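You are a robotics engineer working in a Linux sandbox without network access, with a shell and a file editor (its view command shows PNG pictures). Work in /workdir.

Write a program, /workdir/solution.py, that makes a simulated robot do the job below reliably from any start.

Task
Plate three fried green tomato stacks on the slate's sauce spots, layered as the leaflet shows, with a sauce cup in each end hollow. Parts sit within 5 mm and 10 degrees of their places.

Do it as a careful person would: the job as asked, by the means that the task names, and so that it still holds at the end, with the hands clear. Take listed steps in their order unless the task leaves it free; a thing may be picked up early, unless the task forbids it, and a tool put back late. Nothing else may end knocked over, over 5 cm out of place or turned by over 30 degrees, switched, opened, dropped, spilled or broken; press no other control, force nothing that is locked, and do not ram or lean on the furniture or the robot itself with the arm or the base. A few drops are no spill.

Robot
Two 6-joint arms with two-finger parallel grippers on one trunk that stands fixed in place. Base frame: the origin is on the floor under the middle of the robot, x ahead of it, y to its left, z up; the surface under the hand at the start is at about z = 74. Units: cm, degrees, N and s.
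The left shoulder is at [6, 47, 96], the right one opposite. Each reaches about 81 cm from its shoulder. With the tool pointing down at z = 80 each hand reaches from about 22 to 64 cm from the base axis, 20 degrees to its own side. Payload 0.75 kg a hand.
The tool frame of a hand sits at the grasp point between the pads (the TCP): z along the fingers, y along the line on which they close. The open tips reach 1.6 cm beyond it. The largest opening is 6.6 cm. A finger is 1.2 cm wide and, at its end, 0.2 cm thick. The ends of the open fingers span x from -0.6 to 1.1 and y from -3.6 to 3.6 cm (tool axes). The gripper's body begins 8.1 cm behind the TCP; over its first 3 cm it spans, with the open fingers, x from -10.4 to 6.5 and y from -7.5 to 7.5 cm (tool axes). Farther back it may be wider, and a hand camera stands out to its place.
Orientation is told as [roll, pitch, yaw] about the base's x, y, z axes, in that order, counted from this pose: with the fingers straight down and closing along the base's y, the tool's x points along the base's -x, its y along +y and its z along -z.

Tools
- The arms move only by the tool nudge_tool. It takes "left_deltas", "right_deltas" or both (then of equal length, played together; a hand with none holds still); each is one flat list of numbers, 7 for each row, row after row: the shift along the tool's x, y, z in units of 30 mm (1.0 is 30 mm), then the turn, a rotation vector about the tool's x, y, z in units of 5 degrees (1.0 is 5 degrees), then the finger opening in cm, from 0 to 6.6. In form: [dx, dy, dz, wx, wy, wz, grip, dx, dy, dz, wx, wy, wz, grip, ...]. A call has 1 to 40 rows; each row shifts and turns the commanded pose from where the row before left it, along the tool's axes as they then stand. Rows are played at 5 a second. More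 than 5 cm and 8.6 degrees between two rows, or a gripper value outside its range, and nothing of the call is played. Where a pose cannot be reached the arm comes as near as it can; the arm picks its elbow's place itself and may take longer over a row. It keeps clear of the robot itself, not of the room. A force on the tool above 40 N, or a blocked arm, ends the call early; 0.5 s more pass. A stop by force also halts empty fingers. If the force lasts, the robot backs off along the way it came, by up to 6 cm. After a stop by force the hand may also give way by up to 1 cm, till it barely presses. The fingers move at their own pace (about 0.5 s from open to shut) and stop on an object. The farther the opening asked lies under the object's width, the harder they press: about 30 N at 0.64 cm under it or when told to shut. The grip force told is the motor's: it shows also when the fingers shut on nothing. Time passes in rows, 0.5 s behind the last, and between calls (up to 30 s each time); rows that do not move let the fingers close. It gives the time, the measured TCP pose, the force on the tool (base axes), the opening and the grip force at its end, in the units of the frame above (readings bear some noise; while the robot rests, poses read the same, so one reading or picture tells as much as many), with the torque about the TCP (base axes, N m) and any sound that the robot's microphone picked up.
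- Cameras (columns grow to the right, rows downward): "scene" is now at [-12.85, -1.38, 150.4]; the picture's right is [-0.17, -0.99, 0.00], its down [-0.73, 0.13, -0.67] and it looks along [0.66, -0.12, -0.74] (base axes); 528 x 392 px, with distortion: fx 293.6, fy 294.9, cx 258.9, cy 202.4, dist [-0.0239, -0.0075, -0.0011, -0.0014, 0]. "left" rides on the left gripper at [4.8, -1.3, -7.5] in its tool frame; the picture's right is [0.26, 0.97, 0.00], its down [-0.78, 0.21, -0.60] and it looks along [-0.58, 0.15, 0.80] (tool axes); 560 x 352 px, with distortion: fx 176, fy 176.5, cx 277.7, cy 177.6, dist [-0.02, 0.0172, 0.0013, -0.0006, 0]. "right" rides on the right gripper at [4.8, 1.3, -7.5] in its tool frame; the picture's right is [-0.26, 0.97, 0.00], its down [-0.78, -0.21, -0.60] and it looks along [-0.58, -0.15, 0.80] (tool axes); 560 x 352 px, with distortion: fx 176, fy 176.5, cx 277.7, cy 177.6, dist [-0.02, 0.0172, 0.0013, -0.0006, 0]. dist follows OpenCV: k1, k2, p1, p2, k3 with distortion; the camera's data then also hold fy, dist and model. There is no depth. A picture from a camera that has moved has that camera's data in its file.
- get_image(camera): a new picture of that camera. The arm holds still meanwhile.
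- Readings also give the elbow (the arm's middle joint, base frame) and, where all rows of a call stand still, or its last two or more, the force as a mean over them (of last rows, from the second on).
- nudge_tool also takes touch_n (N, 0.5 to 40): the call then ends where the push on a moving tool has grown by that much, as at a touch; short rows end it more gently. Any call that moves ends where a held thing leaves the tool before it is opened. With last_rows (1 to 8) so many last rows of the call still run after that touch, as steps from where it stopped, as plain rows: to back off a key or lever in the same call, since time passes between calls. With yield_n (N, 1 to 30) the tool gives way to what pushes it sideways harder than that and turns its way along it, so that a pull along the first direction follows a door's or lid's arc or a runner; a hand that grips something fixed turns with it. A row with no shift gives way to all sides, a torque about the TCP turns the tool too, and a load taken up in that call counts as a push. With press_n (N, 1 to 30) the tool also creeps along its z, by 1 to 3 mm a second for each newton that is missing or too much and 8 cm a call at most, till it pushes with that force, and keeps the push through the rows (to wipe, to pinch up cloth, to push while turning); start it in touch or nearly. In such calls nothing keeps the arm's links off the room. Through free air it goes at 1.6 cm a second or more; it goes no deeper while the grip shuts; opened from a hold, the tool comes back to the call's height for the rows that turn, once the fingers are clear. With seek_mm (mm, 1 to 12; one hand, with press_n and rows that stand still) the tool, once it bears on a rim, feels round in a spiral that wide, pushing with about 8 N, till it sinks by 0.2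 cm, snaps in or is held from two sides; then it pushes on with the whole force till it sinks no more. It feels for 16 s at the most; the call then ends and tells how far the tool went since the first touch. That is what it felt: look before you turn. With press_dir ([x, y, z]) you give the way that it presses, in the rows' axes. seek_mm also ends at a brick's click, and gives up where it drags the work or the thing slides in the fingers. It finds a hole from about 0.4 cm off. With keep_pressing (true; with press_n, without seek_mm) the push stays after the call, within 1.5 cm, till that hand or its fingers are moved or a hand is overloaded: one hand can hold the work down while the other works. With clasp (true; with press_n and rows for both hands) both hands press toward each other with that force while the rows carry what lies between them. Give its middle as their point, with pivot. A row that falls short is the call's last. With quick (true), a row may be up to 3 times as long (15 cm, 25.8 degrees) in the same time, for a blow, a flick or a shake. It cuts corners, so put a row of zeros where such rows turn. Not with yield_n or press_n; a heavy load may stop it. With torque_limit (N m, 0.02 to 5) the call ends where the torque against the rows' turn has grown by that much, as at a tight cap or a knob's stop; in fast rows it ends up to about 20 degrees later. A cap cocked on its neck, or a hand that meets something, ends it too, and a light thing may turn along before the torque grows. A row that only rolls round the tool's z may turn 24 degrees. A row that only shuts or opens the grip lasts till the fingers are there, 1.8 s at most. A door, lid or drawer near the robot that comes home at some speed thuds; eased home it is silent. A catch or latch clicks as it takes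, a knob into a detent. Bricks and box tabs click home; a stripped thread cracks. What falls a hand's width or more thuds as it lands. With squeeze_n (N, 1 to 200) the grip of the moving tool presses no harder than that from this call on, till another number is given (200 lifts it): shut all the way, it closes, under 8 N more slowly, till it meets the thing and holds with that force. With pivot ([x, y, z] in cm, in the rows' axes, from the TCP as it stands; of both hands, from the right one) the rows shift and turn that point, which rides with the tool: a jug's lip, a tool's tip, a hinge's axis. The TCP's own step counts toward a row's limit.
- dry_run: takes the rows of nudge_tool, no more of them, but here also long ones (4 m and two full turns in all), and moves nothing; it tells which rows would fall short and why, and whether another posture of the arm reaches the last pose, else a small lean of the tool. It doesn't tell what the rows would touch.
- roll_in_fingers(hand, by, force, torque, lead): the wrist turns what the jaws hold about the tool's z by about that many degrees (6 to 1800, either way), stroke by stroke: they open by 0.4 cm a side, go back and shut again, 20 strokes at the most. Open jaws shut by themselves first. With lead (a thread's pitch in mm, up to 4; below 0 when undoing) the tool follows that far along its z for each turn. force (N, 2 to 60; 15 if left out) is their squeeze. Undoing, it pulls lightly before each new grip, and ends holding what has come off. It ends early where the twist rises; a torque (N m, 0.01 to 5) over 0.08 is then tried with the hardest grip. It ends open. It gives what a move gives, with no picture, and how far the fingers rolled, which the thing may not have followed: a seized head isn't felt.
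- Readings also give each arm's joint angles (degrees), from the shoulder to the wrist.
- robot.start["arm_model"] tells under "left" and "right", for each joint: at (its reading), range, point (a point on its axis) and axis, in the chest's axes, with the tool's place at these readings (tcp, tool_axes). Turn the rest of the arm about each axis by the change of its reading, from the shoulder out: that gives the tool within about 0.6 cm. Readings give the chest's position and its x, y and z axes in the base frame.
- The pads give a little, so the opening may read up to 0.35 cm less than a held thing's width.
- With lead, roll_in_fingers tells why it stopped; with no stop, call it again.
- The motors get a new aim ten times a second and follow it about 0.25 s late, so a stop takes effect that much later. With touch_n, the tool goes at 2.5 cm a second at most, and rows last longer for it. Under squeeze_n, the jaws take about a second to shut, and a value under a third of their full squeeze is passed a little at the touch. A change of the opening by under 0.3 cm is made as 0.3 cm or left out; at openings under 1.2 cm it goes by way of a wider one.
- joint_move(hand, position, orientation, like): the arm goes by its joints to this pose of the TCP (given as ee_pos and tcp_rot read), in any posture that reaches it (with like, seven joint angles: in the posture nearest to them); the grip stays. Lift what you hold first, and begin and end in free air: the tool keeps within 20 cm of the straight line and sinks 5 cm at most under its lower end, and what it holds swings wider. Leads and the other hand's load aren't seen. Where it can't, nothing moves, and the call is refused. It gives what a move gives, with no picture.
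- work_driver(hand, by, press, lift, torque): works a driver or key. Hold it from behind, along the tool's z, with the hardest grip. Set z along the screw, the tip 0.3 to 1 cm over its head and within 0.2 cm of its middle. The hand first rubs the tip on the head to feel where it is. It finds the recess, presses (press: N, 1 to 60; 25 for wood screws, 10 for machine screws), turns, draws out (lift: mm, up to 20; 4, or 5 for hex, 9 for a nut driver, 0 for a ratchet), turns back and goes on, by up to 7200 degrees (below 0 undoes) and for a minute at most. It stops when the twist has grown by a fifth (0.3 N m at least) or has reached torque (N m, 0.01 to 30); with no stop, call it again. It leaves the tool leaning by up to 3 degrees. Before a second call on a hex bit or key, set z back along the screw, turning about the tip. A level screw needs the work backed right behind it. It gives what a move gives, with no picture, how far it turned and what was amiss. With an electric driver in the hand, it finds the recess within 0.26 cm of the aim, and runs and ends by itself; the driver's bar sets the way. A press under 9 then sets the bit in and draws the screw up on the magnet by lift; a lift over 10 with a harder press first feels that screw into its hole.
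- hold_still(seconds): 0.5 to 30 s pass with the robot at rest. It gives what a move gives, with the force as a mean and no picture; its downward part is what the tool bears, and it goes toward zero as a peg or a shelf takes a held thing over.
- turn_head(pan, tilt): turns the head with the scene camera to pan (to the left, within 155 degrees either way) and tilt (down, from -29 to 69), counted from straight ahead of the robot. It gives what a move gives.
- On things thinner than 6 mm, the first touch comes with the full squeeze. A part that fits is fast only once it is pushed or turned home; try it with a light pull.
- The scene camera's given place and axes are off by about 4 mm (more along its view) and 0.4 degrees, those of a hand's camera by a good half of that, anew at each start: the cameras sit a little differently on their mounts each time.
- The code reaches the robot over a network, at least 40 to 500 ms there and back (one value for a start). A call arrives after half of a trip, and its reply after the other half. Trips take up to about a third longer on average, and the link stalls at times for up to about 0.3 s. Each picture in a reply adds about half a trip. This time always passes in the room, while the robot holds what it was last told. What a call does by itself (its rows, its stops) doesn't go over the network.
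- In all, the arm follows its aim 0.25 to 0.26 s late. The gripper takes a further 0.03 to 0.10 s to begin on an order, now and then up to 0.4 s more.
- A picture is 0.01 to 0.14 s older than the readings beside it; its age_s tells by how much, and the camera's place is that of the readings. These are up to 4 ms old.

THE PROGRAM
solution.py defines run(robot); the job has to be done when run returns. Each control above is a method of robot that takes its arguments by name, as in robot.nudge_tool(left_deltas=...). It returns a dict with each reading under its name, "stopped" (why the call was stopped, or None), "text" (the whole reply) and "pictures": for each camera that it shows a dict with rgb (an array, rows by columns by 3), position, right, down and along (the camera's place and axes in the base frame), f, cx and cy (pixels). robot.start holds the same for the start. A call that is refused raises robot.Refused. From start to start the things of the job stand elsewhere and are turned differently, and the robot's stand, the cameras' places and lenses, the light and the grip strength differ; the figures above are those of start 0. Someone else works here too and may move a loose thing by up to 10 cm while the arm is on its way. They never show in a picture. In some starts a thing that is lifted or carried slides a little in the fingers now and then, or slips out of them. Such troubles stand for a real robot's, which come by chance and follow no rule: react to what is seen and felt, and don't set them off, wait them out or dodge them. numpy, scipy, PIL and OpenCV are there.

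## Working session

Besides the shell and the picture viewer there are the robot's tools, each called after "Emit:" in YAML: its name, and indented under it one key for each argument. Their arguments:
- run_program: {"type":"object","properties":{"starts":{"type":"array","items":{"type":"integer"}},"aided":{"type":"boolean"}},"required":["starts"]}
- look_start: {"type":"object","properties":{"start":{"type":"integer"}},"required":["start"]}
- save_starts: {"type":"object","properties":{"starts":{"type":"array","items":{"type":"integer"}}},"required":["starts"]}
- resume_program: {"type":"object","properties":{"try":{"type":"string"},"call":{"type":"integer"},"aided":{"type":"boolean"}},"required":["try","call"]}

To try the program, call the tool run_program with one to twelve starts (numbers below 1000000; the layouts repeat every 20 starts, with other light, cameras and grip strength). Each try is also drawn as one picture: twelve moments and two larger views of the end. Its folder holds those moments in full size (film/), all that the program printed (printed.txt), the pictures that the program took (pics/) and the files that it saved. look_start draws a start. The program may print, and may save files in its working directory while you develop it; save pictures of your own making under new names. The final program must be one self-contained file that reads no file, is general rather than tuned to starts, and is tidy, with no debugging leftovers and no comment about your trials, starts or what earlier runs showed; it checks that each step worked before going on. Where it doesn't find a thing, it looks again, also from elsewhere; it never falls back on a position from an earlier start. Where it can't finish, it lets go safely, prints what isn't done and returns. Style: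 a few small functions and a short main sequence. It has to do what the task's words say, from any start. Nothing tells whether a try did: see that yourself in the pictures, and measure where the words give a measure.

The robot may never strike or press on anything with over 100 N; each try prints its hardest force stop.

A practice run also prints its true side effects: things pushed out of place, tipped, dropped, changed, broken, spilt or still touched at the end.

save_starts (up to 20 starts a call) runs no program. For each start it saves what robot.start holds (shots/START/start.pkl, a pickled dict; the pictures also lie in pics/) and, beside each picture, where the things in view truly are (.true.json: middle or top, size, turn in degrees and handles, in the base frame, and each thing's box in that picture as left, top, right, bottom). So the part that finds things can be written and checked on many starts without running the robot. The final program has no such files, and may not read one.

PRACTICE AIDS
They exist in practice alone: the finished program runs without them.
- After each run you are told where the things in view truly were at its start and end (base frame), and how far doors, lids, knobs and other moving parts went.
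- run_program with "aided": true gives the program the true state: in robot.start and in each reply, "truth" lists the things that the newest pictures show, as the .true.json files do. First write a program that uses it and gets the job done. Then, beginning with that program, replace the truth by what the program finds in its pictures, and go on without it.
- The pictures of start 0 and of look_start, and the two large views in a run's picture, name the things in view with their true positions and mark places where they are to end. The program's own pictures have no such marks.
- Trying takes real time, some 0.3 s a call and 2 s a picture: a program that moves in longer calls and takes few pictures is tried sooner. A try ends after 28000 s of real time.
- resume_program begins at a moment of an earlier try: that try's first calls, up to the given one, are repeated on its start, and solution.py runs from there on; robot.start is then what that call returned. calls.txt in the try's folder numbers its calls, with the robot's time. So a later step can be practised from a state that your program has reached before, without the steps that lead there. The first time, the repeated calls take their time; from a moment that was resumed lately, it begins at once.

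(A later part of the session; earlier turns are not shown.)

```bash
cd /workdir && sed -n 830,1250p solution.py
```

```text
    """A few spots of bare table with room for a part, best within reach of these arms first."""
    kind = part.kind
    room = CELL * ndimage.distance_transform_edt(table.bare & (table.heights() == TABLE)) - kind.radius
    span = np.max([norm((GRID - arm.shoulder)[..., :2]) for arm in arms], 0)
    cost = np.maximum(span - 52, 0) / 5 + np.maximum(40 - span, 0) + np.maximum(BODY_FRONT + 9 - GRID[..., 0], 0) ** 2
    cost += 8 * np.exp(-room / 0.8) + 8 * np.exp((kind.radius - table.inset) / 1.5) + 99 * (room < 0.8)
    cost += distance_from([part.pose.p]) / 25
    for _ in range(3):
        cell = np.unravel_index(cost.argmin(), cost.shape)
        if cost[cell] < 99:
            yield Site(table, Part(kind, upright(GRID[cell] + TABLE * UP)))
        cost[norm(GRID - GRID[cell]) < 4] += 99


def plan(table, arms, parts, place):
    """The next move of one of these parts toward a place: straight there, or to where an arm takes it anew."""
    kind, sources = parts[0].kind, [Site(table, part) for part in parts]
    target = Site(table, Part(kind, upright(table.seat(place))))
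    best = min((best_move(arm, sources, target, place) for arm in arms), key=itemgetter(0))
    handed_over = any(norm(part.pose.p - spot) < 2 for part in parts for spot in table.relays)
    if best.cost > (1000 if handed_over else 8):
        for helpers in ([arms[0]], [arms[1]], arms):
            for spot, (giver, taker) in product(free_spots(table, parts[0], helpers), zip(helpers, helpers[::-1])):
                onward = best_move(taker, [spot], target, place)
                if onward.cost + 3 < best.cost:
                    first = best_move(giver, sources, spot, None)
                    best = min(best, first._replace(cost=first.cost + onward.cost + 3), key=itemgetter(0))
    if best.part is None:
        raise Setback(f"the {kind.name} or its place is out of reach")
    return best


def drop_risks(table):
    """For each cell, how hard it would be to get back a part that fell there."""
    bumps = ndimage.maximum_filter(table.heights() - table.floor, 15).clip(max=3)
    span = np.min([norm((GRID - shoulder)[..., :2]) for shoulder in SHOULDERS.values()], 0)
    return bumps ** 2 / 9 + 2 * (table.inset < 4) + np.maximum(span - REACH - 1, 0) / 3


def route(arm, table, end, margin):
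    """Poses that lead the hand to the end, low but clear of everything, and a load over safe ground."""
    heights, risks = ndimage.maximum_filter(table.heights(), 7), drop_risks(table) * bool(arm.load)
    start, step, points, options = arm.pose, 2.0 if arm.load else 3.5, hand_points(arm.opening)[0], []
    if arm.load:
        points = np.vstack([points, arm.load.pose.apply(part_corners(arm.load.kind)[:24:2])])
    for share, bow in [(0.5, 0), *product((0.2, 0.5, 0.85), (-12, -8, -4, 4, 8))]:
        via = blend(start, end, share).shifted([bow, 0, 0])
        poses = [start, *between(start, via, step), *between(via, end, step)]
        hands, path = np.array([pose.apply(points) for pose in poses]), np.array([pose.p for pose in poses])
        length = np.r_[0, np.cumsum(norm(np.diff(path[:, :2], axis=0)))]
        lack = (heights[cell_of(hands)] + margin - hands[..., 2]).max(1)
        rise = np.maximum((lack - 0.7 * abs(length - length[:, None])).max(1), 0)
        poses = [pose.shifted(up * UP) for pose, up in zip(poses, rise)]
        strain = max(min(arm.strain(pose), 50) for pose in poses)
        options.append((length[-1] / 6 + abs(bow) / 16 + rise.mean() + strain + risks[cell_of(path)].sum(), poses))
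    poses = min(options, key=itemgetter(0))[1]
    return poses[1:] + between(poses[-1], end, 1.5)


# ---------------------------------------------------------------- sighting with the hand cameras

def locate_slate(view, guess, tops, pivot, doubt):
    """The slate's pose and its support, from a guess that may be so many degrees off.

    A tray's or the leaflet's edge beside the slate can lure the fit, so midway only the marks on it count.
    """
    whole, spread = slate_shape(tops), (1, 1, 0.6, 2, 2, 4)

    def shape(eye, beyond=np.inf):
        points, tangents, weights = whole(eye)
        return points, tangents, weights * (norm(points - eye) < 32) * (slate_gap(points) < beyond)

    def settle(start):
        pose = fit(view, shape, guess, pivot, spread, (10, 8, 6, 4, 3, 2), start)[0]
        pose = fit(view, lambda eye: shape(eye, -0.5), pose, pivot, spread, (4, 3, 2, 2))[0]
        return fit(view, shape, pose, pivot, spread, (3, 2, 2, 2))

    shifts = lattice((1.5 + doubt / 5, 1.5 + doubt / 5, 0), 0.25)
    starts = [(score, [*turn(tilt) @ shift, *tilt]) for tilt in np.radians(lattice([doubt] * 3, 4))
              for score, shift in search(view, shape, turned(guess, pivot, tilt), shifts, 2.0)]
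    return max((settle(start) for _, start in sorted(starts)[-5:]), key=itemgetter(1))


def sight_slate(arm, table, view, tops, doubt=0):
    """Correct the hand's pose by where its camera sees the slate, with piles of these heights."""
    pivot = table.slate.inverse().apply(arm.pose.p)
    best = locate_slate(view, table.slate, tops, pivot, doubt)
    if best[1] < 0.9:
        best = max(best, locate_slate(view, table.slate, tops, pivot, 4), key=itemgetter(1))
    seen, support = best
    if support < 0.75:
        raise Setback("the slate is not where it was")
    arm.correct(table.slate @ seen.inverse() @ arm.pose)
    view.camera = arm.pose @ arm.mount


def colour_match(view, kind, pose, shifts):
    """For each shift of a part, how well its top shows the right colour; some of it may be under a sheen."""
    face = kind.radius * np.vstack([0.35 * circle(8), 0.65 * circle(8)]) + 0.95 * kind.height * UP
    pixels = view.within(pose).project(face + shifts[:, None])
    return np.sort(colour_shares(sample(view.rgb, pixels), view.wood, 0.8)[kind.colour])[:, 6:].mean(1)


def unrest(kind, pose, ground):
    """How far a part would sink into the least height of the ground, or float over its greatest."""
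    foot = pose.apply(kind.foot * circle(12))
    foot = foot[np.argsort(foot[:, 2])]
    least, greatest = (heights[cell_of(foot)] - foot[:, 2] for heights in ground)
    return max(least.max() - 0.3, 0) + max(-greatest[:6].max() - 0.6, -greatest[6:].max() - 0.6, 0)


def sight_part(view, kind, guess, spread, squash=1.0, ground=None):
    """A part's pose as a hand camera sees it, within three distances and two tilts of a guess.

    With maps of the ground, only poses that rest on it count.
    """
    view = view.unshaded() if kind is CHERRY else view  # The shade on a dome would pass for its outline.
    shape, top, step = part_shape(kind, squash), kind.height * UP, 0.15 if spread[0] < 4 else 0.3
    across, least_match = lattice((*spread[:2], 0), step), 0.6 * (spread[0] > 1)
    across = across[colour_match(view, kind, guess, across) >= least_match / 3]
    rays = top + across - view.within(guess).camera.p
    shifts = (across + lattice(spread[2:3], step)[:, None] * rays / abs(rays[:, 2:])).reshape(-1, 3)
    if ground:
        bases = guess.apply(shifts)
        least, greatest = (heights[cell_of(bases)] - bases[:, 2] for heights in ground)
        shifts = shifts[(least < 0.6) & (greatest > -2)]
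    starts, options = [], []
    for tilt in np.radians(lattice((*spread[3:], 0), 15)) if len(shifts) else ():
        found = search(view, shape, turned(guess, top, tilt), shifts @ turn(tilt), 10 * step, 4)
        starts += [(score - 0.1 * norm(tilt), [*turn(tilt) @ shift, *tilt]) for score, shift in found]
    for start in [start for _, start in sorted(starts)[::-1][:12]] + [np.zeros(6)] * (not ground):
        pose, support = fit(view, shape, guess, top, (*spread, 0.01), (4, 3, 2, 2, 2), start)
        support -= 0.1 + 0.3 * unrest(kind, pose, ground) if ground else 0
        if support > 0.55 and colour_match(view, kind, pose, ORIGIN[None])[0] >= least_match:
            surprise = 0.08 * norm(guess.inverse().apply(pose.p) / spread[:3]) + 0.003 * tilt_of(pose)
            options.append((support - surprise, pose))
    if not options:
        raise Setback(f"the {kind.name} is not where it was expected")
    return max(options, key=itemgetter(0))[1]


def sight_lying(view, kind, guess, span, depth):
    """The pose of a part that lies free; one that looks nearly level is level."""
    slack = 20 if kind in CUPS or tilt_of(guess) > 1 else 1.5
    return levelled(kind, sight_part(view, kind, guess, (span, span, depth, slack, slack)))


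def levelled(kind, pose):
    if 2 * kind.radius * np.radians(tilt_of(pose)) > 0.6:
        return pose
    return Pose(pose.apply(kind.height * UP) - kind.height * UP, swing(pose.R[:, 2], UP) @ pose.R)


def sight_load(arm, view):
    """Check that the part is still held and mask it. Returns how it now sits in the fingers.

    A slice's outline tells little of its distance from the camera, so that is drawn toward what it was at the grip.
    """
    kind, gripped = arm.load.kind, arm.pose @ arm.load.pose
    if arm.opening < 1.4 * kind.radius:
        raise Setback(f"the {kind.name} is not in the fingers")
    squash = 1 if kind in (CHERRY, *CUPS) else min((arm.opening + 0.08) / (2 * kind.radius), 1)
    seen = sight_part(view, kind, gripped, (0.9, 0.1, 0.6, 1, 3), squash)
    view.cover(seen.apply(part_corners(kind)))
    ray = unit(seen.apply(kind.height * UP) - view.camera.p)
    away = 0 if kind is CHERRY else mismatch(seen, gripped, kind.height * UP)[:3] @ ray
    return arm.pose.inverse() @ seen.shifted(-np.clip(0.5 * away, -0.15, 0.15) * ray)


def overlook(arms, table, point):
    """Bring the hand that does it best over a point, to look at it from above."""
    site = Site(table, Part(FRIED, upright(point + 8 * UP)))
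    holds = [nominal_hold(FRIED, lean) for lean in LEANS[1:]]
    options = [(*site.best_pose(arm, hold), arm, hold) for arm in arms for hold in holds]
    _, pose, arm, hold = min(options, key=itemgetter(0))
    if pose is None:
        raise Setback("no hand gets there for a look")
    arm.follow(route(arm, table, pose @ hold.inverse(), 4))
    return arm


def calibrate(arm, table):
    """Find how the hand lies off its readings and how its camera sees colours, over one of the sauce spots."""
    for spot in sorted(table.slate.apply(PLACES[1:4]), key=lambda p: norm(p - arm.shoulder)):
        overlook([arm], table, spot)
        with suppress(Setback):
            view = arm.look()
            sight_slate(arm, table, view, table.tops(), doubt=8)
            break
    else:
        raise Setback(f"the {arm.name} hand's camera does not find the slate")
    wood = table.bare & (from_above(view, view.clear, TABLE) > 0.9) & (norm((GRID - view.camera.p)[..., :2]) < 28)
    arm.wood = SHADE * wood_colour(from_above(view, view.rgb, TABLE)[wood])
    park(arm, table)


def hunt(arms, table, kind, point):
    """Search with a hand camera round a point for a part that may lie on anything, at any tilt.

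    Returns a list with the part, which then stands in the map too, or an empty one.
    """
    least = ndimage.minimum_filter(table.heights(table.loose), 5) + 99 * (table.relief > TABLE + 2)
    greatest = ndimage.maximum_filter(table.heights(), 5)
    near = least[(distance_from([point]) < 8) & (least < TABLE + 9)]
    low, high, tilt = near.min() - 0.5, near.max() + 1.8, 1 if kind is CHERRY else 45
    guess, spread = upright(np.r_[point[:2], (low + high) / 2]), (8, 8, (high - low) / 2, tilt, tilt)
    arm = overlook(arms, table, guess.p + 3 * UP)
    try:
        view = arm.look()
        pose = levelled(kind, sight_part(view, kind, guess, spread, ground=(least, greatest)))
    except Setback:
        table.empty_spots.append(Part(kind, guess))
        return []
    finally:
        park(arm, table)
    ray, sunk = pose.p - view.camera.p, np.clip(least[cell_of(pose.p)] - pose.p[2], 0, 1.5)
    table.loose = [part for part in table.loose if part.kind is not kind or norm((part.pose.p - pose.p)[:2]) > 2.5]
    table.loose.append(Part(kind, pose.shifted(sunk * ray / ray[2])))
    return table.loose[-1:]


# ---------------------------------------------------------------- taking and placing

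LET_GO = 0.1  # Height over its seat at which a part is released.


def park(arm, table):
    """Take the empty hand to its own side, out of the head camera's view."""
    rest = upright(arm.shoulder * [5, 1.2, 1]) @ nominal_hold(FRIED, 0).inverse()
    if norm(arm.pose.p - rest.p) > 4 or arm.command is None:
        if arm.command is not None:
            arm.follow(route(arm, table, rest, 3))
        arm.jump(rest)


def pace_fingers(arm, width):
    """Set the opening so that a closing stroke ends half a stroke under this width, where it holds without a dent."""
    for strokes in 3 * (4.5, 3.5):
        if abs((arm.opening - width) / STROKE % 1 - 0.5) > 0.12:
            arm.set_grip(width + strokes * STROKE)


def pick(arm, table, kind, pose, hold):
    """Close in on a part by sight, grip it gently and lift it."""
    def hand_over(height):
        return pose @ upright(height * UP) @ hold.inverse()

    clear = kind.height - kind.tips
    arm.grip = open_for(kind)
    arm.follow(route(arm, table, hand_over(clear + 4), 3))
    if kind is PICKLE:
        pace_fingers(arm, 2 * kind.radius)
    pose = sight_lying(arm.look(), kind, pose, 2.5, 0.6)
    for _ in range(3):
        arm.go(hand_over(clear + 0.8))
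        pose = sight_lying(arm.look(), kind, pose, 0.9, 0.3)
        if norm(hand_over(clear + 0.8).p - arm.pose.p) < 0.9:
            break
    arm.trim(hand_over(clear + 0.5), hold.p, 0.15, 0.3, 0.6)
    arm.go(hand_over(0.1), 0.7)
    arm.trim(hand_over(0), hold.p, 0.2, 0.15, 0.2, 2)
    held = arm.pose.inverse() @ pose
    if norm(held.p - hold.p) > 0.6 * clear:
        raise Setback(f"the fingers do not get round the {kind.name}")
    arm.load = Part(kind, Pose(held.p * [1, 0, 1], hold.R))
    arm.set_grip(0, squeeze_n=kind.squeeze)
    arm.go(arm.pose.shifted((clear + 1.5) * UP))
    sight_load(arm, arm.look())


def let_go(arm):
    kind, arm.load = arm.load.kind, None
    arm.set_grip(open_for(kind))
    arm.go(arm.pose.shifted((kind.height - kind.tips + 1.5) * UP))


def set_down(arm, table, seat):
    """Lay the held part on a free spot of the table."""
    kind, hold = arm.load
    arm.follow(route(arm, table, seat.shifted(2 * UP) @ hold.inverse(), 1.8))
    goal = seat.shifted(LET_GO * UP) @ hold.inverse()
    arm.go(goal, 0.7)
    arm.trim(goal, hold.p, 0.8, 0.3, 0.1, 2)
    let_go(arm)
    table.relays.append(seat.p)
    table.last_seen[kind] = [part.pose.p for part in table.loose if part.kind is kind] + [seat.p]


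def put(arm, table, seat):
    """Carry the held part over its seat on the slate, lower it by sight and let go."""
    arm.follow(route(arm, table, seat.shifted(2.2 * UP) @ arm.load.pose.inverse(), 1.8))
    for slack in np.linspace(0.13, 0.3, 8):
        view = arm.look()
        hold = sight_load(arm, view)
        sight_slate(arm, table, view, table.tops())
        goal, miss = seat.shifted(LET_GO * UP) @ hold.inverse(), arm.pose.apply(hold.p) - seat.p
        if norm(miss[:2]) < slack and miss[2] < LET_GO + slack:
            return let_go(arm)
        if norm(miss[:2]) > 0.6 or miss[2] > 1.3:
            arm.go(goal.shifted(0.6 * UP))
        else:
            arm.trim(goal.shifted(0.35 * UP), hold.p, 0.7 * slack, 0.25, 0.5)
            arm.trim(goal, hold.p, 0.8 * slack, 0.15, 0.12, 3)
    raise Setback(f"the {arm.load.kind.name} does not get to its place")


def check(arm, table, kind, seat, place):
    """The pose of the part just placed."""
    view = arm.look()
    sight_slate(arm, table, view, table.tops() + kind.height * np.eye(len(PLACES))[place])
    return sight_lying(view, kind, seat, 0.9, 0.15)


def carry_out(move, table):
    """Move a part; on the slate, take it up again till it sits well."""
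    arm, kind, pose = move.arm, move.part.kind, move.grip
    table.loose = [part for part in table.loose if part is not move.part]
    for tolerance in (0.27, 0.33, 0.4):
        pick(arm, table, kind, pose, move.hold)
        table.lost = Part(kind, move.seat)
        if move.place is None:
            return set_down(arm, table, move.seat)
        put(arm, table, move.seat)
        pose = check(arm, table, kind, move.seat, move.place)
        miss = pose.p - move.seat.p
        if norm(miss[:2]) < tolerance and miss[2] < tolerance / 2 and tilt_of(pose) < 1:
            return table.piles[move.place].append(kind)
    raise Setback(f"the {kind.name} does not stay in its place")


def set_aside(arm, table):
    """Free a hand that still holds a part after a setback."""
    seats = [spot.best_pose(arm, arm.load.pose) for spot in free_spots(table, table.lost, [arm])]
    cost, seat = min(seats + [(np.inf, None)], key=itemgetter(0))
    if cost == np.inf:
        raise Setback(f"there is no room to lay the {arm.load.kind.name} down")
    set_down(arm, table, seat)
    table.lost = Part(table.lost.kind, seat)


def withdraw(arm, table):
    """From wherever a step left the hand: up, rid of what it holds, and out of the way."""
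    if arm.load:
        table.lost = Part(arm.load.kind, arm.pose @ arm.load.pose)
    above = arm.pose.shifted([max(29 - arm.pose.p[0], 0), 0, 2.5])
    if arm.load or above.p[2] < 92:
        rise = arm.jump if arm.command is None else arm.go
        rise(above)
    if arm.load:
        for _ in range(2):  # Under a squeeze limit the fingers shut slowly.
            arm.set_grip(0)
        if arm.opening > 0.5:
            set_aside(arm, table)
    arm.load, arm.grip = None, WIDEST
    park(arm, table)


def next_place(table):
    """The place to fill next: within the leaflet's current step, the one farthest from the supply."""
    todo = [item for item in next(filter(None, table.steps_left())) if not table.lost or item[1] is table.lost.kind]
    side = 1 if todo[0][1] in (FRIED, *CUPS) else -1
    return min(todo, key=lambda item: side * table.seat(item[0])[1])


def find(arms, table, kind, place):
    """The parts of a kind to choose from: one that went astray first, then those on the map.

    Where a grip has failed, a hand camera has a closer look.
    """
    def failures(part):
        return sum(norm((part.pose.p - grip.p)[:2]) < 2.5 for grip in table.failed_grips)

    mapped = [part for part in table.loose if part.kind is kind]
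    mapped = [part for part in mapped if part.pose.p[2] > TABLE + 1] or mapped
    parts = [part for part in hunt(arms, table, kind, table.lost.pose.p) if failures(part) < 3] if table.lost else []
    table.lost = parts[0] if parts else None
    parts = parts or [part for part in mapped if not failures(part)]
    for spot in [*(part.pose.p for part in mapped), table.seat(place), *table.last_seen.get(kind, [])[::400],
                 *table.slate.apply(PLACES[1:4])]:
        parts = parts or hunt(arms, table, kind, spot)
    if not parts:
        raise Setback(f"no {kind.name} is to be found")
    return parts


def advance(table, arms):
    """Look at the table and take the job one move further."""
    table.look()
    for arm in arms:
        if arm.wood is None:
            calibrate(arm, table)
    place, kind = next_place(table)
    move = plan(table, arms, find(arms, table, kind, place), place)
    try:
        carry_out(move, table)
    except Setback:
        table.failed_grips.append(move.grip)
        raise
    table.lost, table.failed_grips = None, []


def run(robot):
    table, arms = Table(robot), [Arm(robot, "left"), Arm(robot, "right")]
    robot.turn_head(pan=0, tilt=50)
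    fruitless = 0
    while fruitless < 15:
        missing = table.missing()
        try:
            for arm in arms:
                withdraw(arm, table)
            if not missing or fruitless >= 12:
                break
            advance(table, arms)
        except (Setback, robot.Refused, ValueError) as setback:
            print("Setback:", setback)
        fruitless = fruitless + 1 if table.missing() == missing else 0
    undone = [f"{kind.name} at place {place}" for place, kind in table.missing()]
    print("Not done: " + ", ".join(undone) if undone else "Done.")
```

Emit:
run_program:
  starts: [168,169,170,171,172,173,174,175,176,177,178,179]

```text
start 168: the program ran to its end; ended at 804 s after 478 calls; force stops 0; side effects: none; picture: runs/045_start168/film.png
truly, at the start (base frame, cm): slate platter middle [47.6, 4.7, 74.8], turned -93.0 degrees; fried green tomato middle [53.5, 44.3, 75.1], turned -97.0 degrees; mozzarella round middle [54.2, -23.5, 74.9], turned -42.0 degrees; red tomato slice middle [45.3, -29.8, 74.9], turned 5.0 degrees; fried green tomato middle [52.4, 35.4, 75.1], turned 44.0 degrees; pickle chip middle [55.5, -47.8, 74.5], turned 79.0 degrees; fried green tomato middle [46.9, 45.1, 75.1], turned 138.0 degrees; ham round middle [45.2, -23.6, 74.9], turned -167.0 degrees; pimento cheese round middle [54.3, -29.7, 74.9], turned -120.0 degrees; fried green tomato middle [45.8, 36.2, 75.1], turned -81.0 degrees; yellow cherry tomato half middle [49.2, -54.0, 74.9], turned -15.0 degrees; fried green tomato middle [40.4, 45.9, 75.1], turned 13.0 degrees; mozzarella round middle [36.3, -36.2, 74.9], turned 68.0 degrees; red tomato slice middle [36.2, -23.8, 74.9], turned 115.0 degrees; fried green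 tomato middle [39.3, 37.0, 75.1], turned 154.0 degrees; pickle chip middle [36.3, -30.0, 74.9], turned -151.0 degrees
truly, at the end (base frame, cm): slate platter middle [47.6, 4.7, 74.8], turned -93.0 degrees; fried green tomato middle [47.0, -4.6, 79.9], turned 178.0 degrees; mozzarella round middle [47.0, -4.8, 77.5], turned -52.0 degrees; red tomato slice middle [48.1, 14.2, 78.6], turned 62.0 degrees; fried green tomato middle [47.0, -4.8, 76.3], turned -37.0 degrees; pickle chip middle [48.0, 14.2, 81.1], turned 180.0 degrees; fried green tomato middle [47.6, 4.7, 79.9], turned 137.0 degrees; ham round middle [47.5, 4.7, 77.5], turned 157.0 degrees; pimento cheese round middle [47.5, 4.7, 78.6], turned -44.0 degrees; fried green tomato middle [47.5, 4.7, 76.3], turned -157.0 degrees; yellow cherry tomato half middle [47.6, 4.7, 81.4], turned 121.0 degrees; fried green tomato middle [48.1, 14.1, 79.9], turned 2.0 degrees; mozzarella round middle [48.0, 14.1, 77.5], turned 1.0 degrees; fried green tomato middle [48.0, 14.3, 76.3], turned 150.0 degrees; pickle chip middle [47.0, -4.8, 81.1], turned -73.0 degrees; pink sauce cup middle [48.5, 22.4, 76.8], turned -143.0 degrees
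Done.

start 169: the program ran to its end; ended at 932 s after 483 calls; force stops 0; side effects: none; picture: runs/045_start169/film.png
truly, at the start (base frame, cm): slate platter middle [45.0, 5.2, 74.8], turned -85.0 degrees; fried green tomato middle [50.0, 44.0, 75.1], turned -90.0 degrees; mozzarella round middle [49.1, -22.8, 74.9], turned -43.0 degrees; red tomato slice middle [40.2, -29.1, 74.9], turned 4.0 degrees; fried green tomato middle [50.0, 35.0, 75.1], turned 51.0 degrees; pickle chip middle [39.2, -47.2, 74.5], turned 141.0 degrees; fried green tomato middle [43.4, 44.0, 75.1], turned 145.0 degrees; ham round middle [40.1, -22.9, 74.9], turned -168.0 degrees; pimento cheese round middle [49.2, -29.0, 74.9], turned -121.0 degrees; fried green tomato middle [43.4, 35.0, 75.1], turned -74.0 degrees; yellow cherry tomato half middle [33.3, -45.7, 74.9], turned 61.0 degrees; fried green tomato middle [36.8, 44.0, 75.1], turned 20.0 degrees; mozzarella round middle [31.2, -35.4, 74.9], turned 67.0 degrees; red tomato slice middle [31.1, -23.0, 74.9], turned 114.0 degrees; fried green tomato middle [36.8, 35.0, 75.1], turned 161.0 degrees; pickle chip middle [31.2, -29.2, 74.9], turned -152.0 degrees
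truly, at the end (base frame, cm): slate platter middle [45.0, 5.2, 74.8], turned -85.0 degrees; fried green tomato middle [44.1, 14.7, 79.9], turned -121.0 degrees; mozzarella round middle [45.6, -4.3, 77.5], turned -53.0 degrees; red tomato slice middle [44.2, 14.7, 78.6], turned 62.0 degrees; fried green tomato middle [45.7, -4.2, 79.9], turned -25.0 degrees; pickle chip middle [44.3, 14.7, 81.1], turned -119.0 degrees; fried green tomato middle [45.0, 5.2, 76.3], turned 61.0 degrees; ham round middle [44.9, 5.3, 77.5], turned 162.0 degrees; pimento cheese round middle [44.9, 5.3, 78.6], turned -41.0 degrees; fried green tomato middle [45.7, -4.1, 76.3], turned -163.0 degrees; yellow cherry tomato half middle [44.8, 5.3, 81.4], turned -161.0 degrees; fried green tomato middle [44.1, 14.7, 76.3], turned 10.0 degrees; mozzarella round middle [44.2, 14.6, 77.5], turned 85.0 degrees; red tomato slice middle [45.7, -4.3, 78.6], turned 108.0 degrees; fried green tomato middle [44.9, 5.3, 79.9], turned 177.0 degrees; pickle chip middle [45.7, -4.2, 81.1], turned -67.0 degrees
Setback: the red tomato is not where it was expected
Done.

start 170: the program ran to its end; ended at 962 s after 499 calls; force stops 0; side effects: none; picture: runs/045_start170/film.png
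truly, at the start (base frame, cm): slate platter middle [48.6, 5.5, 74.8], turned -93.0 degrees; fried green tomato middle [60.0, 44.0, 75.1], turned -90.0 degrees; mozzarella round middle [58.4, -23.0, 74.9], turned -42.0 degrees; red tomato slice middle [49.5, -29.3, 74.9], turned 5.0 degrees; fried green tomato middle [60.0, 35.0, 75.1], turned 51.0 degrees; pickle chip middle [49.4, -47.2, 74.5], turned -141.0 degrees; fried green tomato middle [53.4, 44.0, 75.1], turned 145.0 degrees; ham round middle [49.4, -23.1, 74.9], turned -167.0 degrees; pimento cheese round middle [58.5, -29.2, 74.9], turned -120.0 degrees; fried green tomato middle [53.4, 35.0, 75.1], turned -74.0 degrees; yellow cherry tomato half middle [58.1, -44.3, 74.9], turned 7.0 degrees; fried green tomato middle [46.8, 44.0, 75.1], turned 20.0 degrees; mozzarella round middle [40.6, -35.6, 74.9], turned 68.0 degrees; red tomato slice middle [40.4, -23.2, 74.9], turned 115.0 degrees; fried green tomato middle [46.8, 35.0, 75.1], turned 161.0 degrees; pickle chip middle [40.5, -29.4, 74.9], turned -151.0 degrees
truly, at the end (base frame, cm): slate platter middle [48.6, 5.5, 74.8], turned -93.0 degrees; fried green tomato middle [48.2, -3.9, 79.9], turned -160.0 degrees; red tomato slice middle [49.3, 15.0, 78.6], turned 8.0 degrees; fried green tomato middle [49.1, 14.9, 79.9], turned 32.0 degrees; pickle chip middle [49.2, 15.0, 81.1], turned -23.0 degrees; fried green tomato middle [48.2, -3.9, 76.3], turned 55.0 degrees; ham round middle [48.6, 5.5, 77.5], turned 163.0 degrees; pimento cheese round middle [48.7, 5.5, 78.6], turned -51.0 degrees; fried green tomato middle [49.2, 15.0, 76.3], turned -177.0 degrees; yellow cherry tomato half middle [48.7, 5.5, 81.4], turned 11.0 degrees; fried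 green tomato middle [48.8, 5.4, 76.3], turned -60.0 degrees; mozzarella round middle [49.1, 15.1, 77.5], turned -33.0 degrees; fried green tomato middle [48.6, 5.5, 79.9], turned 155.0 degrees; pickle chip middle [48.0, -4.1, 81.1], turned -80.0 degrees; pink sauce cup middle [49.6, 23.2, 76.8], turned -135.0 degrees; white sauce cup middle [47.8, -12.3, 76.8], turned -104.0 degrees
Setback: the mozzarella is not where it was expected
Done.

start 171: the program ran to its end; ended at 787 s after 418 calls; force stops 0; side effects: none; picture: runs/045_start171/film.png
truly, at the start (base frame, cm): slate platter middle [42.0, 0.3, 74.8], turned -93.0 degrees; fried green tomato middle [50.4, 39.7, 75.1], turned -91.0 degrees; mozzarella round middle [49.0, -28.3, 74.9], turned -43.0 degrees; red tomato slice middle [40.0, -34.5, 74.9], turned 4.0 degrees; fried green tomato middle [50.2, 30.7, 75.1], turned 50.0 degrees; pickle chip middle [40.0, -49.4, 74.5], turned -80.0 degrees; fried green tomato middle [43.8, 39.8, 75.1], turned 144.0 degrees; ham round middle [40.0, -28.3, 74.9], turned -168.0 degrees; pimento cheese round middle [49.0, -34.5, 74.9], turned -121.0 degrees; fried green tomato middle [43.6, 30.8, 75.1], turned -75.0 degrees; yellow cherry tomato half middle [51.7, -48.5, 74.9], turned 171.0 degrees; fried green tomato middle [37.2, 39.9, 75.1], turned 19.0 degrees; mozzarella round middle [31.0, -40.7, 74.9], turned 67.0 degrees; red tomato slice middle [31.0, -28.3, 74.9], turned 114.0 degrees; fried green tomato middle [37.0, 30.9, 75.1], turned 160.0 degrees; pickle chip middle [31.0, -34.5, 74.9], turned -152.0 degrees
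truly, at the end (base frame, cm): slate platter middle [42.0, 0.3, 74.8], turned -93.0 degrees; fried green tomato middle [42.1, 0.3, 79.9], turned -162.0 degrees; red tomato slice middle [42.4, 9.7, 78.6], turned 124.0 degrees; fried green tomato middle [41.5, -9.2, 79.9], turned -35.0 degrees; pickle chip middle [42.5, 9.7, 81.1], turned 64.0 degrees; fried green tomato middle [42.0, 0.3, 76.3], turned 53.0 degrees; ham round middle [42.0, 0.2, 77.5], turned 161.0 degrees; pimento cheese round middle [42.1, 0.4, 78.6], turned -46.0 degrees; fried green tomato middle [41.4, -9.1, 76.3], turned -170.0 degrees; yellow cherry tomato half middle [42.0, 0.2, 81.4], turned 180.0 degrees; fried green tomato middle [42.6, 9.7, 79.9], turned 2.0 degrees; mozzarella round middle [42.6, 9.7, 77.5], turned 11.0 degrees; red tomato slice middle [41.4, -9.2, 78.6], turned -116.0 degrees; fried green tomato middle [42.5, 9.8, 76.3], turned 151.0 degrees; pickle chip middle [41.5, -9.1, 81.1], turned -87.0 degrees; pink sauce cup middle [43.0, 18.2, 76.8], turned -132.0 degrees
Done.

start 172: the program ran to its end; ended at 857 s after 500 calls; force stops 0; side effects: none; picture: runs/045_start172/film.png
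truly, at the start (base frame, cm): slate platter middle [44.0, -4.7, 74.8], turned -91.0 degrees; fried green tomato middle [54.7, 33.6, 75.1], turned -93.0 degrees; mozzarella round middle [54.0, -33.3, 74.9], turned -43.0 degrees; red tomato slice middle [45.0, -39.5, 74.9], turned 4.0 degrees; fried green tomato middle [54.3, 24.6, 75.1], turned 48.0 degrees; pickle chip middle [56.1, -57.7, 74.5], turned 90.0 degrees; fried green tomato middle [48.1, 33.9, 75.1], turned 142.0 degrees; ham round middle [45.0, -33.3, 74.9], turned -168.0 degrees; pimento cheese round middle [54.0, -39.5, 74.9], turned -121.0 degrees; fried green tomato middle [47.7, 25.0, 75.1], turned -77.0 degrees; yellow cherry tomato half middle [44.8, -61.2, 74.9], turned -130.0 degrees; fried green tomato middle [41.5, 34.2, 75.1], turned 17.0 degrees; mozzarella round middle [36.0, -45.7, 74.9], turned 67.0 degrees; red tomato slice middle [36.0, -33.3, 74.9], turned 114.0 degrees; fried green tomato middle [41.1, 25.3, 75.1], turned 158.0 degrees; pickle chip middle [36.0, -39.5, 74.9], turned -152.0 degrees
truly, at the end (base frame, cm): slate platter middle [44.0, -4.7, 74.8], turned -91.0 degrees; fried green tomato middle [44.0, -4.6, 76.3], turned 175.0 degrees; mozzarella round middle [44.2, 4.7, 77.5], turned -43.0 degrees; red tomato slice middle [43.8, 4.8, 78.6], turned 111.0 degrees; fried green tomato middle [44.3, 4.7, 79.9], turned -35.0 degrees; pickle chip middle [44.2, 4.8, 81.1], turned 120.0 degrees; fried green tomato middle [43.7, -14.3, 76.3], turned 169.0 degrees; ham round middle [44.0, -4.7, 77.5], turned 150.0 degrees; pimento cheese round middle [44.1, -4.7, 78.6], turned -81.0 degrees; fried green tomato middle [44.2, -4.8, 79.9], turned 180.0 degrees; yellow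 cherry tomato half middle [44.1, -4.8, 81.4], turned -9.0 degrees; fried green tomato middle [43.8, -14.2, 79.9], turned 50.0 degrees; mozzarella round middle [43.8, -14.3, 77.5], turned 43.0 degrees; red tomato slice middle [43.8, -14.3, 78.6], turned -136.0 degrees; fried green tomato middle [44.3, 4.8, 76.3], turned 146.0 degrees; pickle chip middle [43.7, -14.2, 81.1], turned -117.0 degrees
Setback: the fried tomato is not where it was expected
Setback: the left arm was stopped: stopped in row 7 (left hand): the held thing left the tool; the commanded pose is now the measured one
Done.

start 173: the program ran to its end; ended at 1080 s after 516 calls; force stops 0; side effects: none; picture: runs/045_start173/film.png
truly, at the start (base frame, cm): slate platter middle [46.1, 9.5, 74.8], turned -90.0 degrees; fried green tomato middle [54.5, 47.8, 75.1], turned -93.0 degrees; mozzarella round middle [54.0, -18.3, 74.9], turned -43.0 degrees; red tomato slice middle [45.0, -24.5, 74.9], turned 4.0 degrees; fried green tomato middle [54.1, 38.8, 75.1], turned 48.0 degrees; pickle chip middle [38.2, -41.6, 74.5], turned -123.0 degrees; fried green tomato middle [47.9, 48.1, 75.1], turned 142.0 degrees; ham round middle [45.0, -18.3, 74.9], turned -168.0 degrees; pimento cheese round middle [54.0, -24.5, 74.9], turned -121.0 degrees; fried green tomato middle [47.5, 39.1, 75.1], turned -77.0 degrees; yellow cherry tomato half middle [52.1, -41.3, 74.9], turned 72.0 degrees; fried green tomato middle [41.3, 48.4, 75.1], turned 17.0 degrees; mozzarella round middle [36.0, -30.7, 74.9], turned 67.0 degrees; red tomato slice middle [36.0, -18.3, 74.9], turned 114.0 degrees; fried green tomato middle [40.9, 39.4, 75.1], turned 158.0 degrees; pickle chip middle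 [36.0, -24.5, 74.9], turned -152.0 degrees
truly, at the end (base frame, cm): slate platter middle [46.1, 9.5, 74.8], turned -90.0 degrees; fried green tomato middle [46.2, 9.4, 79.9], turned -123.0 degrees; red tomato slice middle [46.2, 19.0, 78.6], turned 21.0 degrees; fried green tomato middle [46.1, 19.0, 79.9], turned 28.0 degrees; pickle chip middle [46.1, 0.0, 81.1], turned -8.0 degrees; fried green tomato middle [46.1, 0.0, 76.3], turned 138.0 degrees; ham round middle [46.2, 9.5, 77.5], turned 131.0 degrees; pimento cheese round middle [46.2, 9.5, 78.6], turned -91.0 degrees; fried green tomato middle [46.2, 0.1, 79.9], turned -171.0 degrees; yellow cherry tomato half middle [46.0, 9.6, 81.4], turned 152.0 degrees; fried green tomato middle [46.1, 9.6, 76.3], turned 6.0 degrees; mozzarella round middle [46.1, 19.0, 77.5], turned 12.0 degrees; fried green tomato middle [46.0, 19.1, 76.3], turned 145.0 degrees; pickle chip middle [46.1, 19.0, 81.1], turned -69.0 degrees; pink sauce cup middle [45.9, 27.4, 76.8], turned -143.0 degrees; white sauce cup middle [46.1, -8.4, 76.8], turned -167.0 degrees
Done.

start 174: the program ran to its end; ended at 891 s after 498 calls; force stops 0; side effects: none; picture: runs/045_start174/film.png
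truly, at the start (base frame, cm): slate platter middle [48.1, 0.4, 74.8], turned -85.0 degrees; fried green tomato middle [55.0, 39.0, 75.1], turned -90.0 degrees; mozzarella round middle [54.3, -29.0, 74.9], turned -41.0 degrees; red tomato slice middle [45.5, -35.5, 74.9], turned 6.0 degrees; fried green tomato middle [55.0, 30.0, 75.1], turned 51.0 degrees; pickle chip middle [54.2, -53.7, 74.5], turned -108.0 degrees; fried green tomato middle [48.4, 39.0, 75.1], turned 145.0 degrees; ham round middle [45.3, -29.3, 74.9], turned -166.0 degrees; pimento cheese round middle [54.5, -35.2, 74.9], turned -119.0 degrees; fried green tomato middle [48.4, 30.0, 75.1], turned -74.0 degrees; yellow cherry tomato half middle [51.1, -58.9, 74.9], turned 100.0 degrees; fried green tomato middle [41.8, 39.0, 75.1], turned 20.0 degrees; mozzarella round middle [36.7, -42.0, 74.9], turned 69.0 degrees; red tomato slice middle [36.3, -29.6, 74.9], turned 116.0 degrees; fried green tomato middle [41.8, 30.0, 75.1], turned 161.0 degrees; pickle chip middle [36.5, -35.8, 74.9], turned -150.0 degrees
truly, at the end (base frame, cm): slate platter middle [48.1, 0.4, 74.8], turned -85.0 degrees; fried green tomato middle [47.3, 9.9, 79.9], turned -151.0 degrees; red tomato slice middle [47.4, 9.9, 78.6], turned 132.0 degrees; fried green tomato middle [48.1, 0.5, 79.9], turned 26.0 degrees; pickle chip middle [47.3, 9.8, 81.1], turned -52.0 degrees; fried green tomato middle [48.2, 0.4, 76.3], turned 56.0 degrees; ham round middle [47.9, 0.4, 77.5], turned 164.0 degrees; pimento cheese round middle [48.1, 0.4, 78.6], turned -39.0 degrees; fried green tomato middle [47.1, 10.0, 76.3], turned 160.0 degrees; yellow cherry tomato half middle [48.0, 0.3, 81.4], turned -125.0 degrees; fried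 green tomato middle [48.9, -9.0, 76.3], turned -22.0 degrees; mozzarella round middle [47.3, 10.0, 77.5], turned -85.0 degrees; red tomato slice middle [48.8, -9.1, 78.6], turned 77.0 degrees; fried green tomato middle [48.9, -9.0, 79.9], turned 127.0 degrees; pickle chip middle [48.9, -9.1, 81.1], turned -64.0 degrees; pink sauce cup middle [46.4, 18.2, 76.8], turned -129.0 degrees
Done.

start 175: the program ran to its end; ended at 1032 s after 506 calls; force stops 0; side effects: none; picture: runs/045_start175/film.png
truly, at the start (base frame, cm): slate platter middle [45.9, 0.0, 74.8], turned -87.0 degrees; fried green tomato middle [53.0, 39.7, 75.1], turned -91.0 degrees; mozzarella round middle [49.0, -28.3, 74.9], turned -43.0 degrees; red tomato slice middle [40.0, -34.5, 74.9], turned 4.0 degrees; fried green tomato middle [52.8, 30.7, 75.1], turned 50.0 degrees; pickle chip middle [45.6, -49.3, 74.5], turned 51.0 degrees; fried green tomato middle [46.4, 39.8, 75.1], turned 144.0 degrees; ham round middle [40.0, -28.3, 74.9], turned -168.0 degrees; pimento cheese round middle [49.0, -34.5, 74.9], turned -121.0 degrees; fried green tomato middle [46.2, 30.8, 75.1], turned -75.0 degrees; yellow cherry tomato half middle [43.7, -56.6, 74.9], turned -91.0 degrees; fried green tomato middle [39.8, 40.0, 75.1], turned 19.0 degrees; mozzarella round middle [31.0, -40.7, 74.9], turned 67.0 degrees; red tomato slice middle [31.0, -28.3, 74.9], turned 114.0 degrees; fried green tomato middle [39.6, 31.0, 75.1], turned 160.0 degrees; pickle chip middle [31.0, -34.5, 74.9], turned -152.0 degrees
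truly, at the end (base frame, cm): slate platter middle [45.9, 0.0, 74.8], turned -87.0 degrees; fried green tomato middle [45.5, 9.5, 79.9], turned -161.0 degrees; red tomato slice middle [45.6, 9.5, 78.6], turned 54.0 degrees; fried green tomato middle [45.5, 9.5, 76.3], turned -5.0 degrees; pickle chip middle [45.5, 9.5, 81.1], turned -169.0 degrees; fried green tomato middle [46.0, -0.1, 79.9], turned 54.0 degrees; ham round middle [45.9, 0.0, 77.5], turned 157.0 degrees; pimento cheese round middle [46.1, -0.1, 78.6], turned -41.0 degrees; fried green tomato middle [45.9, 0.0, 76.3], turned -164.0 degrees; yellow cherry tomato half middle [45.8, 0.1, 81.4], turned 41.0 degrees; fried green tomato middle [46.4, -9.4, 79.9], turned -1.0 degrees; mozzarella round middle [45.4, 9.6, 77.5], turned 38.0 degrees; fried green tomato middle [46.4, -9.4, 76.3], turned 145.0 degrees; pickle chip middle [46.3, -9.4, 81.1], turned -116.0 degrees; pink sauce cup middle [45.1, 17.8, 76.8], turned -126.0 degrees; white sauce cup middle [46.8, -17.8, 76.8], turned -97.0 degrees
Done.

start 176: the program ran to its end; ended at 1050 s after 489 calls; force stops 0; side effects: none; picture: runs/045_start176/film.png
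truly, at the start (base frame, cm): slate platter middle [44.9, 4.5, 74.8], turned -86.0 degrees; fried green tomato middle [52.0, 44.0, 75.1], turned -97.0 degrees; mozzarella round middle [49.0, -23.3, 74.9], turned -43.0 degrees; red tomato slice middle [40.0, -29.5, 74.9], turned 4.0 degrees; fried green tomato middle [50.9, 35.1, 75.1], turned 44.0 degrees; pickle chip middle [51.4, -51.4, 74.5], turned -171.0 degrees; fried green tomato middle [45.4, 44.8, 75.1], turned 138.0 degrees; ham round middle [40.0, -23.3, 74.9], turned -168.0 degrees; pimento cheese round middle [49.0, -29.5, 74.9], turned -121.0 degrees; fried green tomato middle [44.3, 35.9, 75.1], turned -81.0 degrees; yellow cherry tomato half middle [46.1, -46.4, 74.9], turned 21.0 degrees; fried green tomato middle [38.9, 45.6, 75.1], turned 13.0 degrees; mozzarella round middle [31.0, -35.7, 74.9], turned 67.0 degrees; red tomato slice middle [31.0, -23.3, 74.9], turned 114.0 degrees; fried green tomato middle [37.8, 36.7, 75.1], turned 154.0 degrees; pickle chip middle [31.0, -29.5, 74.9], turned -152.0 degrees
truly, at the end (base frame, cm): slate platter middle [44.9, 4.5, 74.8], turned -86.0 degrees; fried green tomato middle [44.2, 14.0, 79.9], turned -116.0 degrees; mozzarella round middle [45.6, -5.1, 77.5], turned -52.0 degrees; red tomato slice middle [44.4, 13.9, 78.6], turned 61.0 degrees; fried green tomato middle [45.5, -5.0, 79.9], turned -36.0 degrees; pickle chip middle [44.2, 13.9, 81.1], turned -7.0 degrees; fried green tomato middle [44.9, 4.4, 76.3], turned 56.0 degrees; ham round middle [44.8, 4.4, 77.5], turned 158.0 degrees; pimento cheese round middle [45.0, 4.4, 78.6], turned -45.0 degrees; fried green tomato middle [45.5, -4.9, 76.3], turned -166.0 degrees; yellow cherry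 tomato half middle [44.9, 4.5, 81.4], turned 12.0 degrees; fried green tomato middle [45.1, 4.6, 79.9], turned 133.0 degrees; mozzarella round middle [44.2, 14.0, 77.5], turned 48.0 degrees; red tomato slice middle [45.7, -5.0, 78.6], turned 108.0 degrees; fried green tomato middle [44.2, 14.0, 76.3], turned 70.0 degrees; pickle chip middle [45.6, -5.1, 81.1], turned 121.0 degrees
Done.

start 177: the program ran to its end; ended at 736 s after 433 calls; force stops 0; side effects: none; picture: runs/045_start177/film.png
truly, at the start (base frame, cm): slate platter middle [44.5, 0.1, 74.8], turned -90.0 degrees; fried green tomato middle [53.0, 39.2, 75.1], turned -90.0 degrees; mozzarella round middle [55.4, -27.3, 74.9], turned -43.0 degrees; red tomato slice middle [46.5, -33.5, 74.9], turned 4.0 degrees; fried green tomato middle [53.1, 30.2, 75.1], turned 51.0 degrees; pickle chip middle [42.4, -51.9, 74.5], turned 143.0 degrees; fried green tomato middle [46.4, 39.2, 75.1], turned 145.0 degrees; ham round middle [46.4, -27.3, 74.9], turned -168.0 degrees; pimento cheese round middle [55.5, -33.5, 74.9], turned -121.0 degrees; fried green tomato middle [46.5, 30.2, 75.1], turned -74.0 degrees; yellow cherry tomato half middle [55.9, -49.7, 74.9], turned 120.0 degrees; fried green tomato middle [39.8, 39.1, 75.1], turned 20.0 degrees; mozzarella round middle [37.5, -39.7, 74.9], turned 67.0 degrees; red tomato slice middle [37.4, -27.3, 74.9], turned 114.0 degrees; fried green tomato middle [39.9, 30.1, 75.1], turned 161.0 degrees; pickle chip middle [37.5, -33.5, 74.9], turned -152.0 degrees
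truly, at the end (base frame, cm): slate platter middle [44.5, 0.1, 74.8], turned -90.0 degrees; fried green tomato middle [44.5, -9.4, 79.9], turned -176.0 degrees; mozzarella round middle [44.5, 9.5, 77.5], turned -46.0 degrees; red tomato slice middle [44.4, 9.5, 78.6], turned -26.0 degrees; fried green tomato middle [44.4, -9.4, 76.3], turned -29.0 degrees; pickle chip middle [44.5, 9.5, 81.1], turned 129.0 degrees; fried green tomato middle [44.5, 0.1, 76.3], turned 55.0 degrees; ham round middle [44.5, 0.1, 77.5], turned 163.0 degrees; pimento cheese round middle [44.6, 0.1, 78.6], turned -82.0 degrees; fried green tomato middle [44.6, 0.1, 79.9], turned -164.0 degrees; yellow cherry tomato half middle [44.5, 0.0, 81.4], turned 170.0 degrees; fried green tomato middle [44.5, 9.7, 76.3], turned 5.0 degrees; fried green tomato middle [44.8, 9.5, 79.9], turned 141.0 degrees; pickle chip middle [44.5, -9.4, 81.1], turned -113.0 degrees; pink sauce cup middle [44.6, 17.9, 76.8], turned -125.0 degrees; white sauce cup middle [44.5, -17.7, 76.8], turned -110.0 degrees
Done.

start 178: the program ran to its end; ended at 922 s after 500 calls; force stops 0; side effects: none; picture: runs/045_start178/film.png
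truly, at the start (base frame, cm): slate platter middle [34.2, 15.3, 74.8], turned -98.0 degrees; fried green tomato middle [50.0, 54.0, 75.1], turned -90.0 degrees; mozzarella round middle [49.0, -13.3, 74.9], turned -43.0 degrees; red tomato slice middle [40.0, -19.5, 74.9], turned 4.0 degrees; fried green tomato middle [50.0, 45.0, 75.1], turned 51.0 degrees; pickle chip middle [47.4, -35.2, 74.5], turned 104.0 degrees; fried green tomato middle [43.4, 54.0, 75.1], turned 145.0 degrees; ham round middle [40.0, -13.3, 74.9], turned -168.0 degrees; pimento cheese round middle [49.0, -19.5, 74.9], turned -121.0 degrees; fried green tomato middle [43.4, 45.0, 75.1], turned -74.0 degrees; yellow cherry tomato half middle [39.9, -34.9, 74.9], turned -113.0 degrees; fried green tomato middle [36.8, 54.0, 75.1], turned 20.0 degrees; mozzarella round middle [31.0, -25.7, 74.9], turned 67.0 degrees; red tomato slice middle [31.0, -13.3, 74.9], turned 114.0 degrees; fried green tomato middle [36.8, 45.0, 75.1], turned 161.0 degrees; pickle chip middle [31.0, -19.5, 74.9], turned -152.0 degrees
truly, at the end (base frame, cm): slate platter middle [34.2, 15.3, 74.8], turned -98.0 degrees; fried green tomato middle [34.3, 15.3, 79.9], turned 140.0 degrees; mozzarella round middle [32.8, 5.9, 77.5], turned -37.0 degrees; red tomato slice middle [32.9, 5.8, 78.6], turned 74.0 degrees; fried green tomato middle [35.6, 24.7, 79.9], turned -28.0 degrees; pickle chip middle [35.5, 24.8, 81.1], turned 43.0 degrees; fried green tomato middle [32.9, 6.0, 76.3], turned 52.0 degrees; ham round middle [34.2, 15.4, 77.5], turned -158.0 degrees; pimento cheese round middle [34.2, 15.2, 78.6], turned -41.0 degrees; fried green tomato middle [35.5, 24.7, 76.3], turned -170.0 degrees; yellow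 cherry tomato half middle [34.1, 15.4, 81.4], turned -107.0 degrees; fried green tomato middle [34.3, 15.3, 76.3], turned 0.0 degrees; mozzarella round middle [35.5, 24.6, 77.5], turned -12.0 degrees; red tomato slice middle [35.4, 24.7, 78.6], turned -161.0 degrees; fried green tomato middle [32.9, 5.9, 79.9], turned 82.0 degrees; pickle chip middle [32.9, 5.9, 81.1], turned -73.0 degrees
Setback: the left arm was stopped: stopped in row 6 (left hand): the held thing left the tool; the commanded pose is now the measured one
Setback: the fried tomato is not where it was expected
Done.

start 179: the program ran to its end; ended at 852 s after 486 calls; force stops 0; side effects: none; picture: runs/045_start179/film.png
truly, at the start (base frame, cm): slate platter middle [45.6, 0.2, 74.8], turned 85.0 degrees; fried green tomato middle [55.2, 39.4, 75.1], turned -91.0 degrees; mozzarella round middle [53.3, -28.2, 74.9], turned -45.0 degrees; red tomato slice middle [44.2, -34.2, 74.9], turned 2.0 degrees; fried green tomato middle [55.0, 30.4, 75.1], turned 50.0 degrees; pickle chip middle [56.8, -54.5, 74.5], turned -138.0 degrees; fried green tomato middle [48.6, 39.5, 75.1], turned 144.0 degrees; ham round middle [44.4, -28.0, 74.9], turned -170.0 degrees; pimento cheese round middle [53.2, -34.4, 74.9], turned -123.0 degrees; fried green tomato middle [48.4, 30.5, 75.1], turned -75.0 degrees; yellow cherry tomato half middle [44.9, -49.2, 74.9], turned -76.0 degrees; fried green tomato middle [42.0, 39.7, 75.1], turned 19.0 degrees; mozzarella round middle [35.0, -40.1, 74.9], turned 65.0 degrees; red tomato slice middle [35.4, -27.7, 74.9], turned 112.0 degrees; fried green tomato middle [41.8, 30.7, 75.1], turned 160.0 degrees; pickle chip middle [35.2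, -33.9, 74.9], turned -154.0 degrees
truly, at the end (base frame, cm): slate platter middle [45.6, 0.2, 74.8], turned 85.0 degrees; fried green tomato middle [44.8, -9.1, 79.9], turned 179.0 degrees; red tomato slice middle [46.5, 9.6, 78.6], turned 10.0 degrees; fried green tomato middle [44.9, -9.1, 76.3], turned -32.0 degrees; pickle chip middle [46.4, 9.7, 81.1], turned -75.0 degrees; fried green tomato middle [45.7, 0.3, 79.9], turned 54.0 degrees; ham round middle [45.6, 0.2, 77.5], turned 160.0 degrees; pimento cheese round middle [45.6, 0.4, 78.6], turned -62.0 degrees; fried green tomato middle [45.8, 0.3, 76.3], turned -85.0 degrees; yellow cherry tomato half middle [45.5, 0.1, 81.4], turned -85.0 degrees; fried green tomato middle [46.6, 9.7, 79.9], turned 1.0 degrees; mozzarella round middle [46.4, 9.7, 77.5], turned 0.0 degrees; fried green tomato middle [46.5, 9.7, 76.3], turned 149.0 degrees; pickle chip middle [44.9, -9.3, 81.1], turned 131.0 degrees; pink sauce cup middle [44.1, -17.6, 76.8], turned -95.0 degrees; white sauce cup middle [47.1, 18.0, 76.8], turned -146.0 degrees
Setback: the pickle is not where it was expected
Done.
```

```bash
cd /workdir && ls runs/045_start168 runs/045_start168/film && cat runs/045_start168/printed.txt | head -20; ls runs/045_start168/pics | tail -8; ls runs | tail -15
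```

```text
runs/045_start168:
calls.txt
film
film.png
pics
printed.txt
solution.py

runs/045_start168/film:
00_0s.png
01_44s.png
02_82s.png
03_130s.png
04_188s.png
05_271s.png
06_366s.png
07_464s.png
08_533s.png
09_612s.png
10_696s.png
11_804s.png
Done.
510_left.json
510_left.png
512_left.json
512_left.png
515_left.json
515_left.png
518_left.json
518_left.png
044_start165
044_start166
044_start167
045_start168
045_start169
045_start170
045_start171
045_start172
045_start173
045_start174
045_start175
045_start176
045_start177
045_start178
045_start179
```

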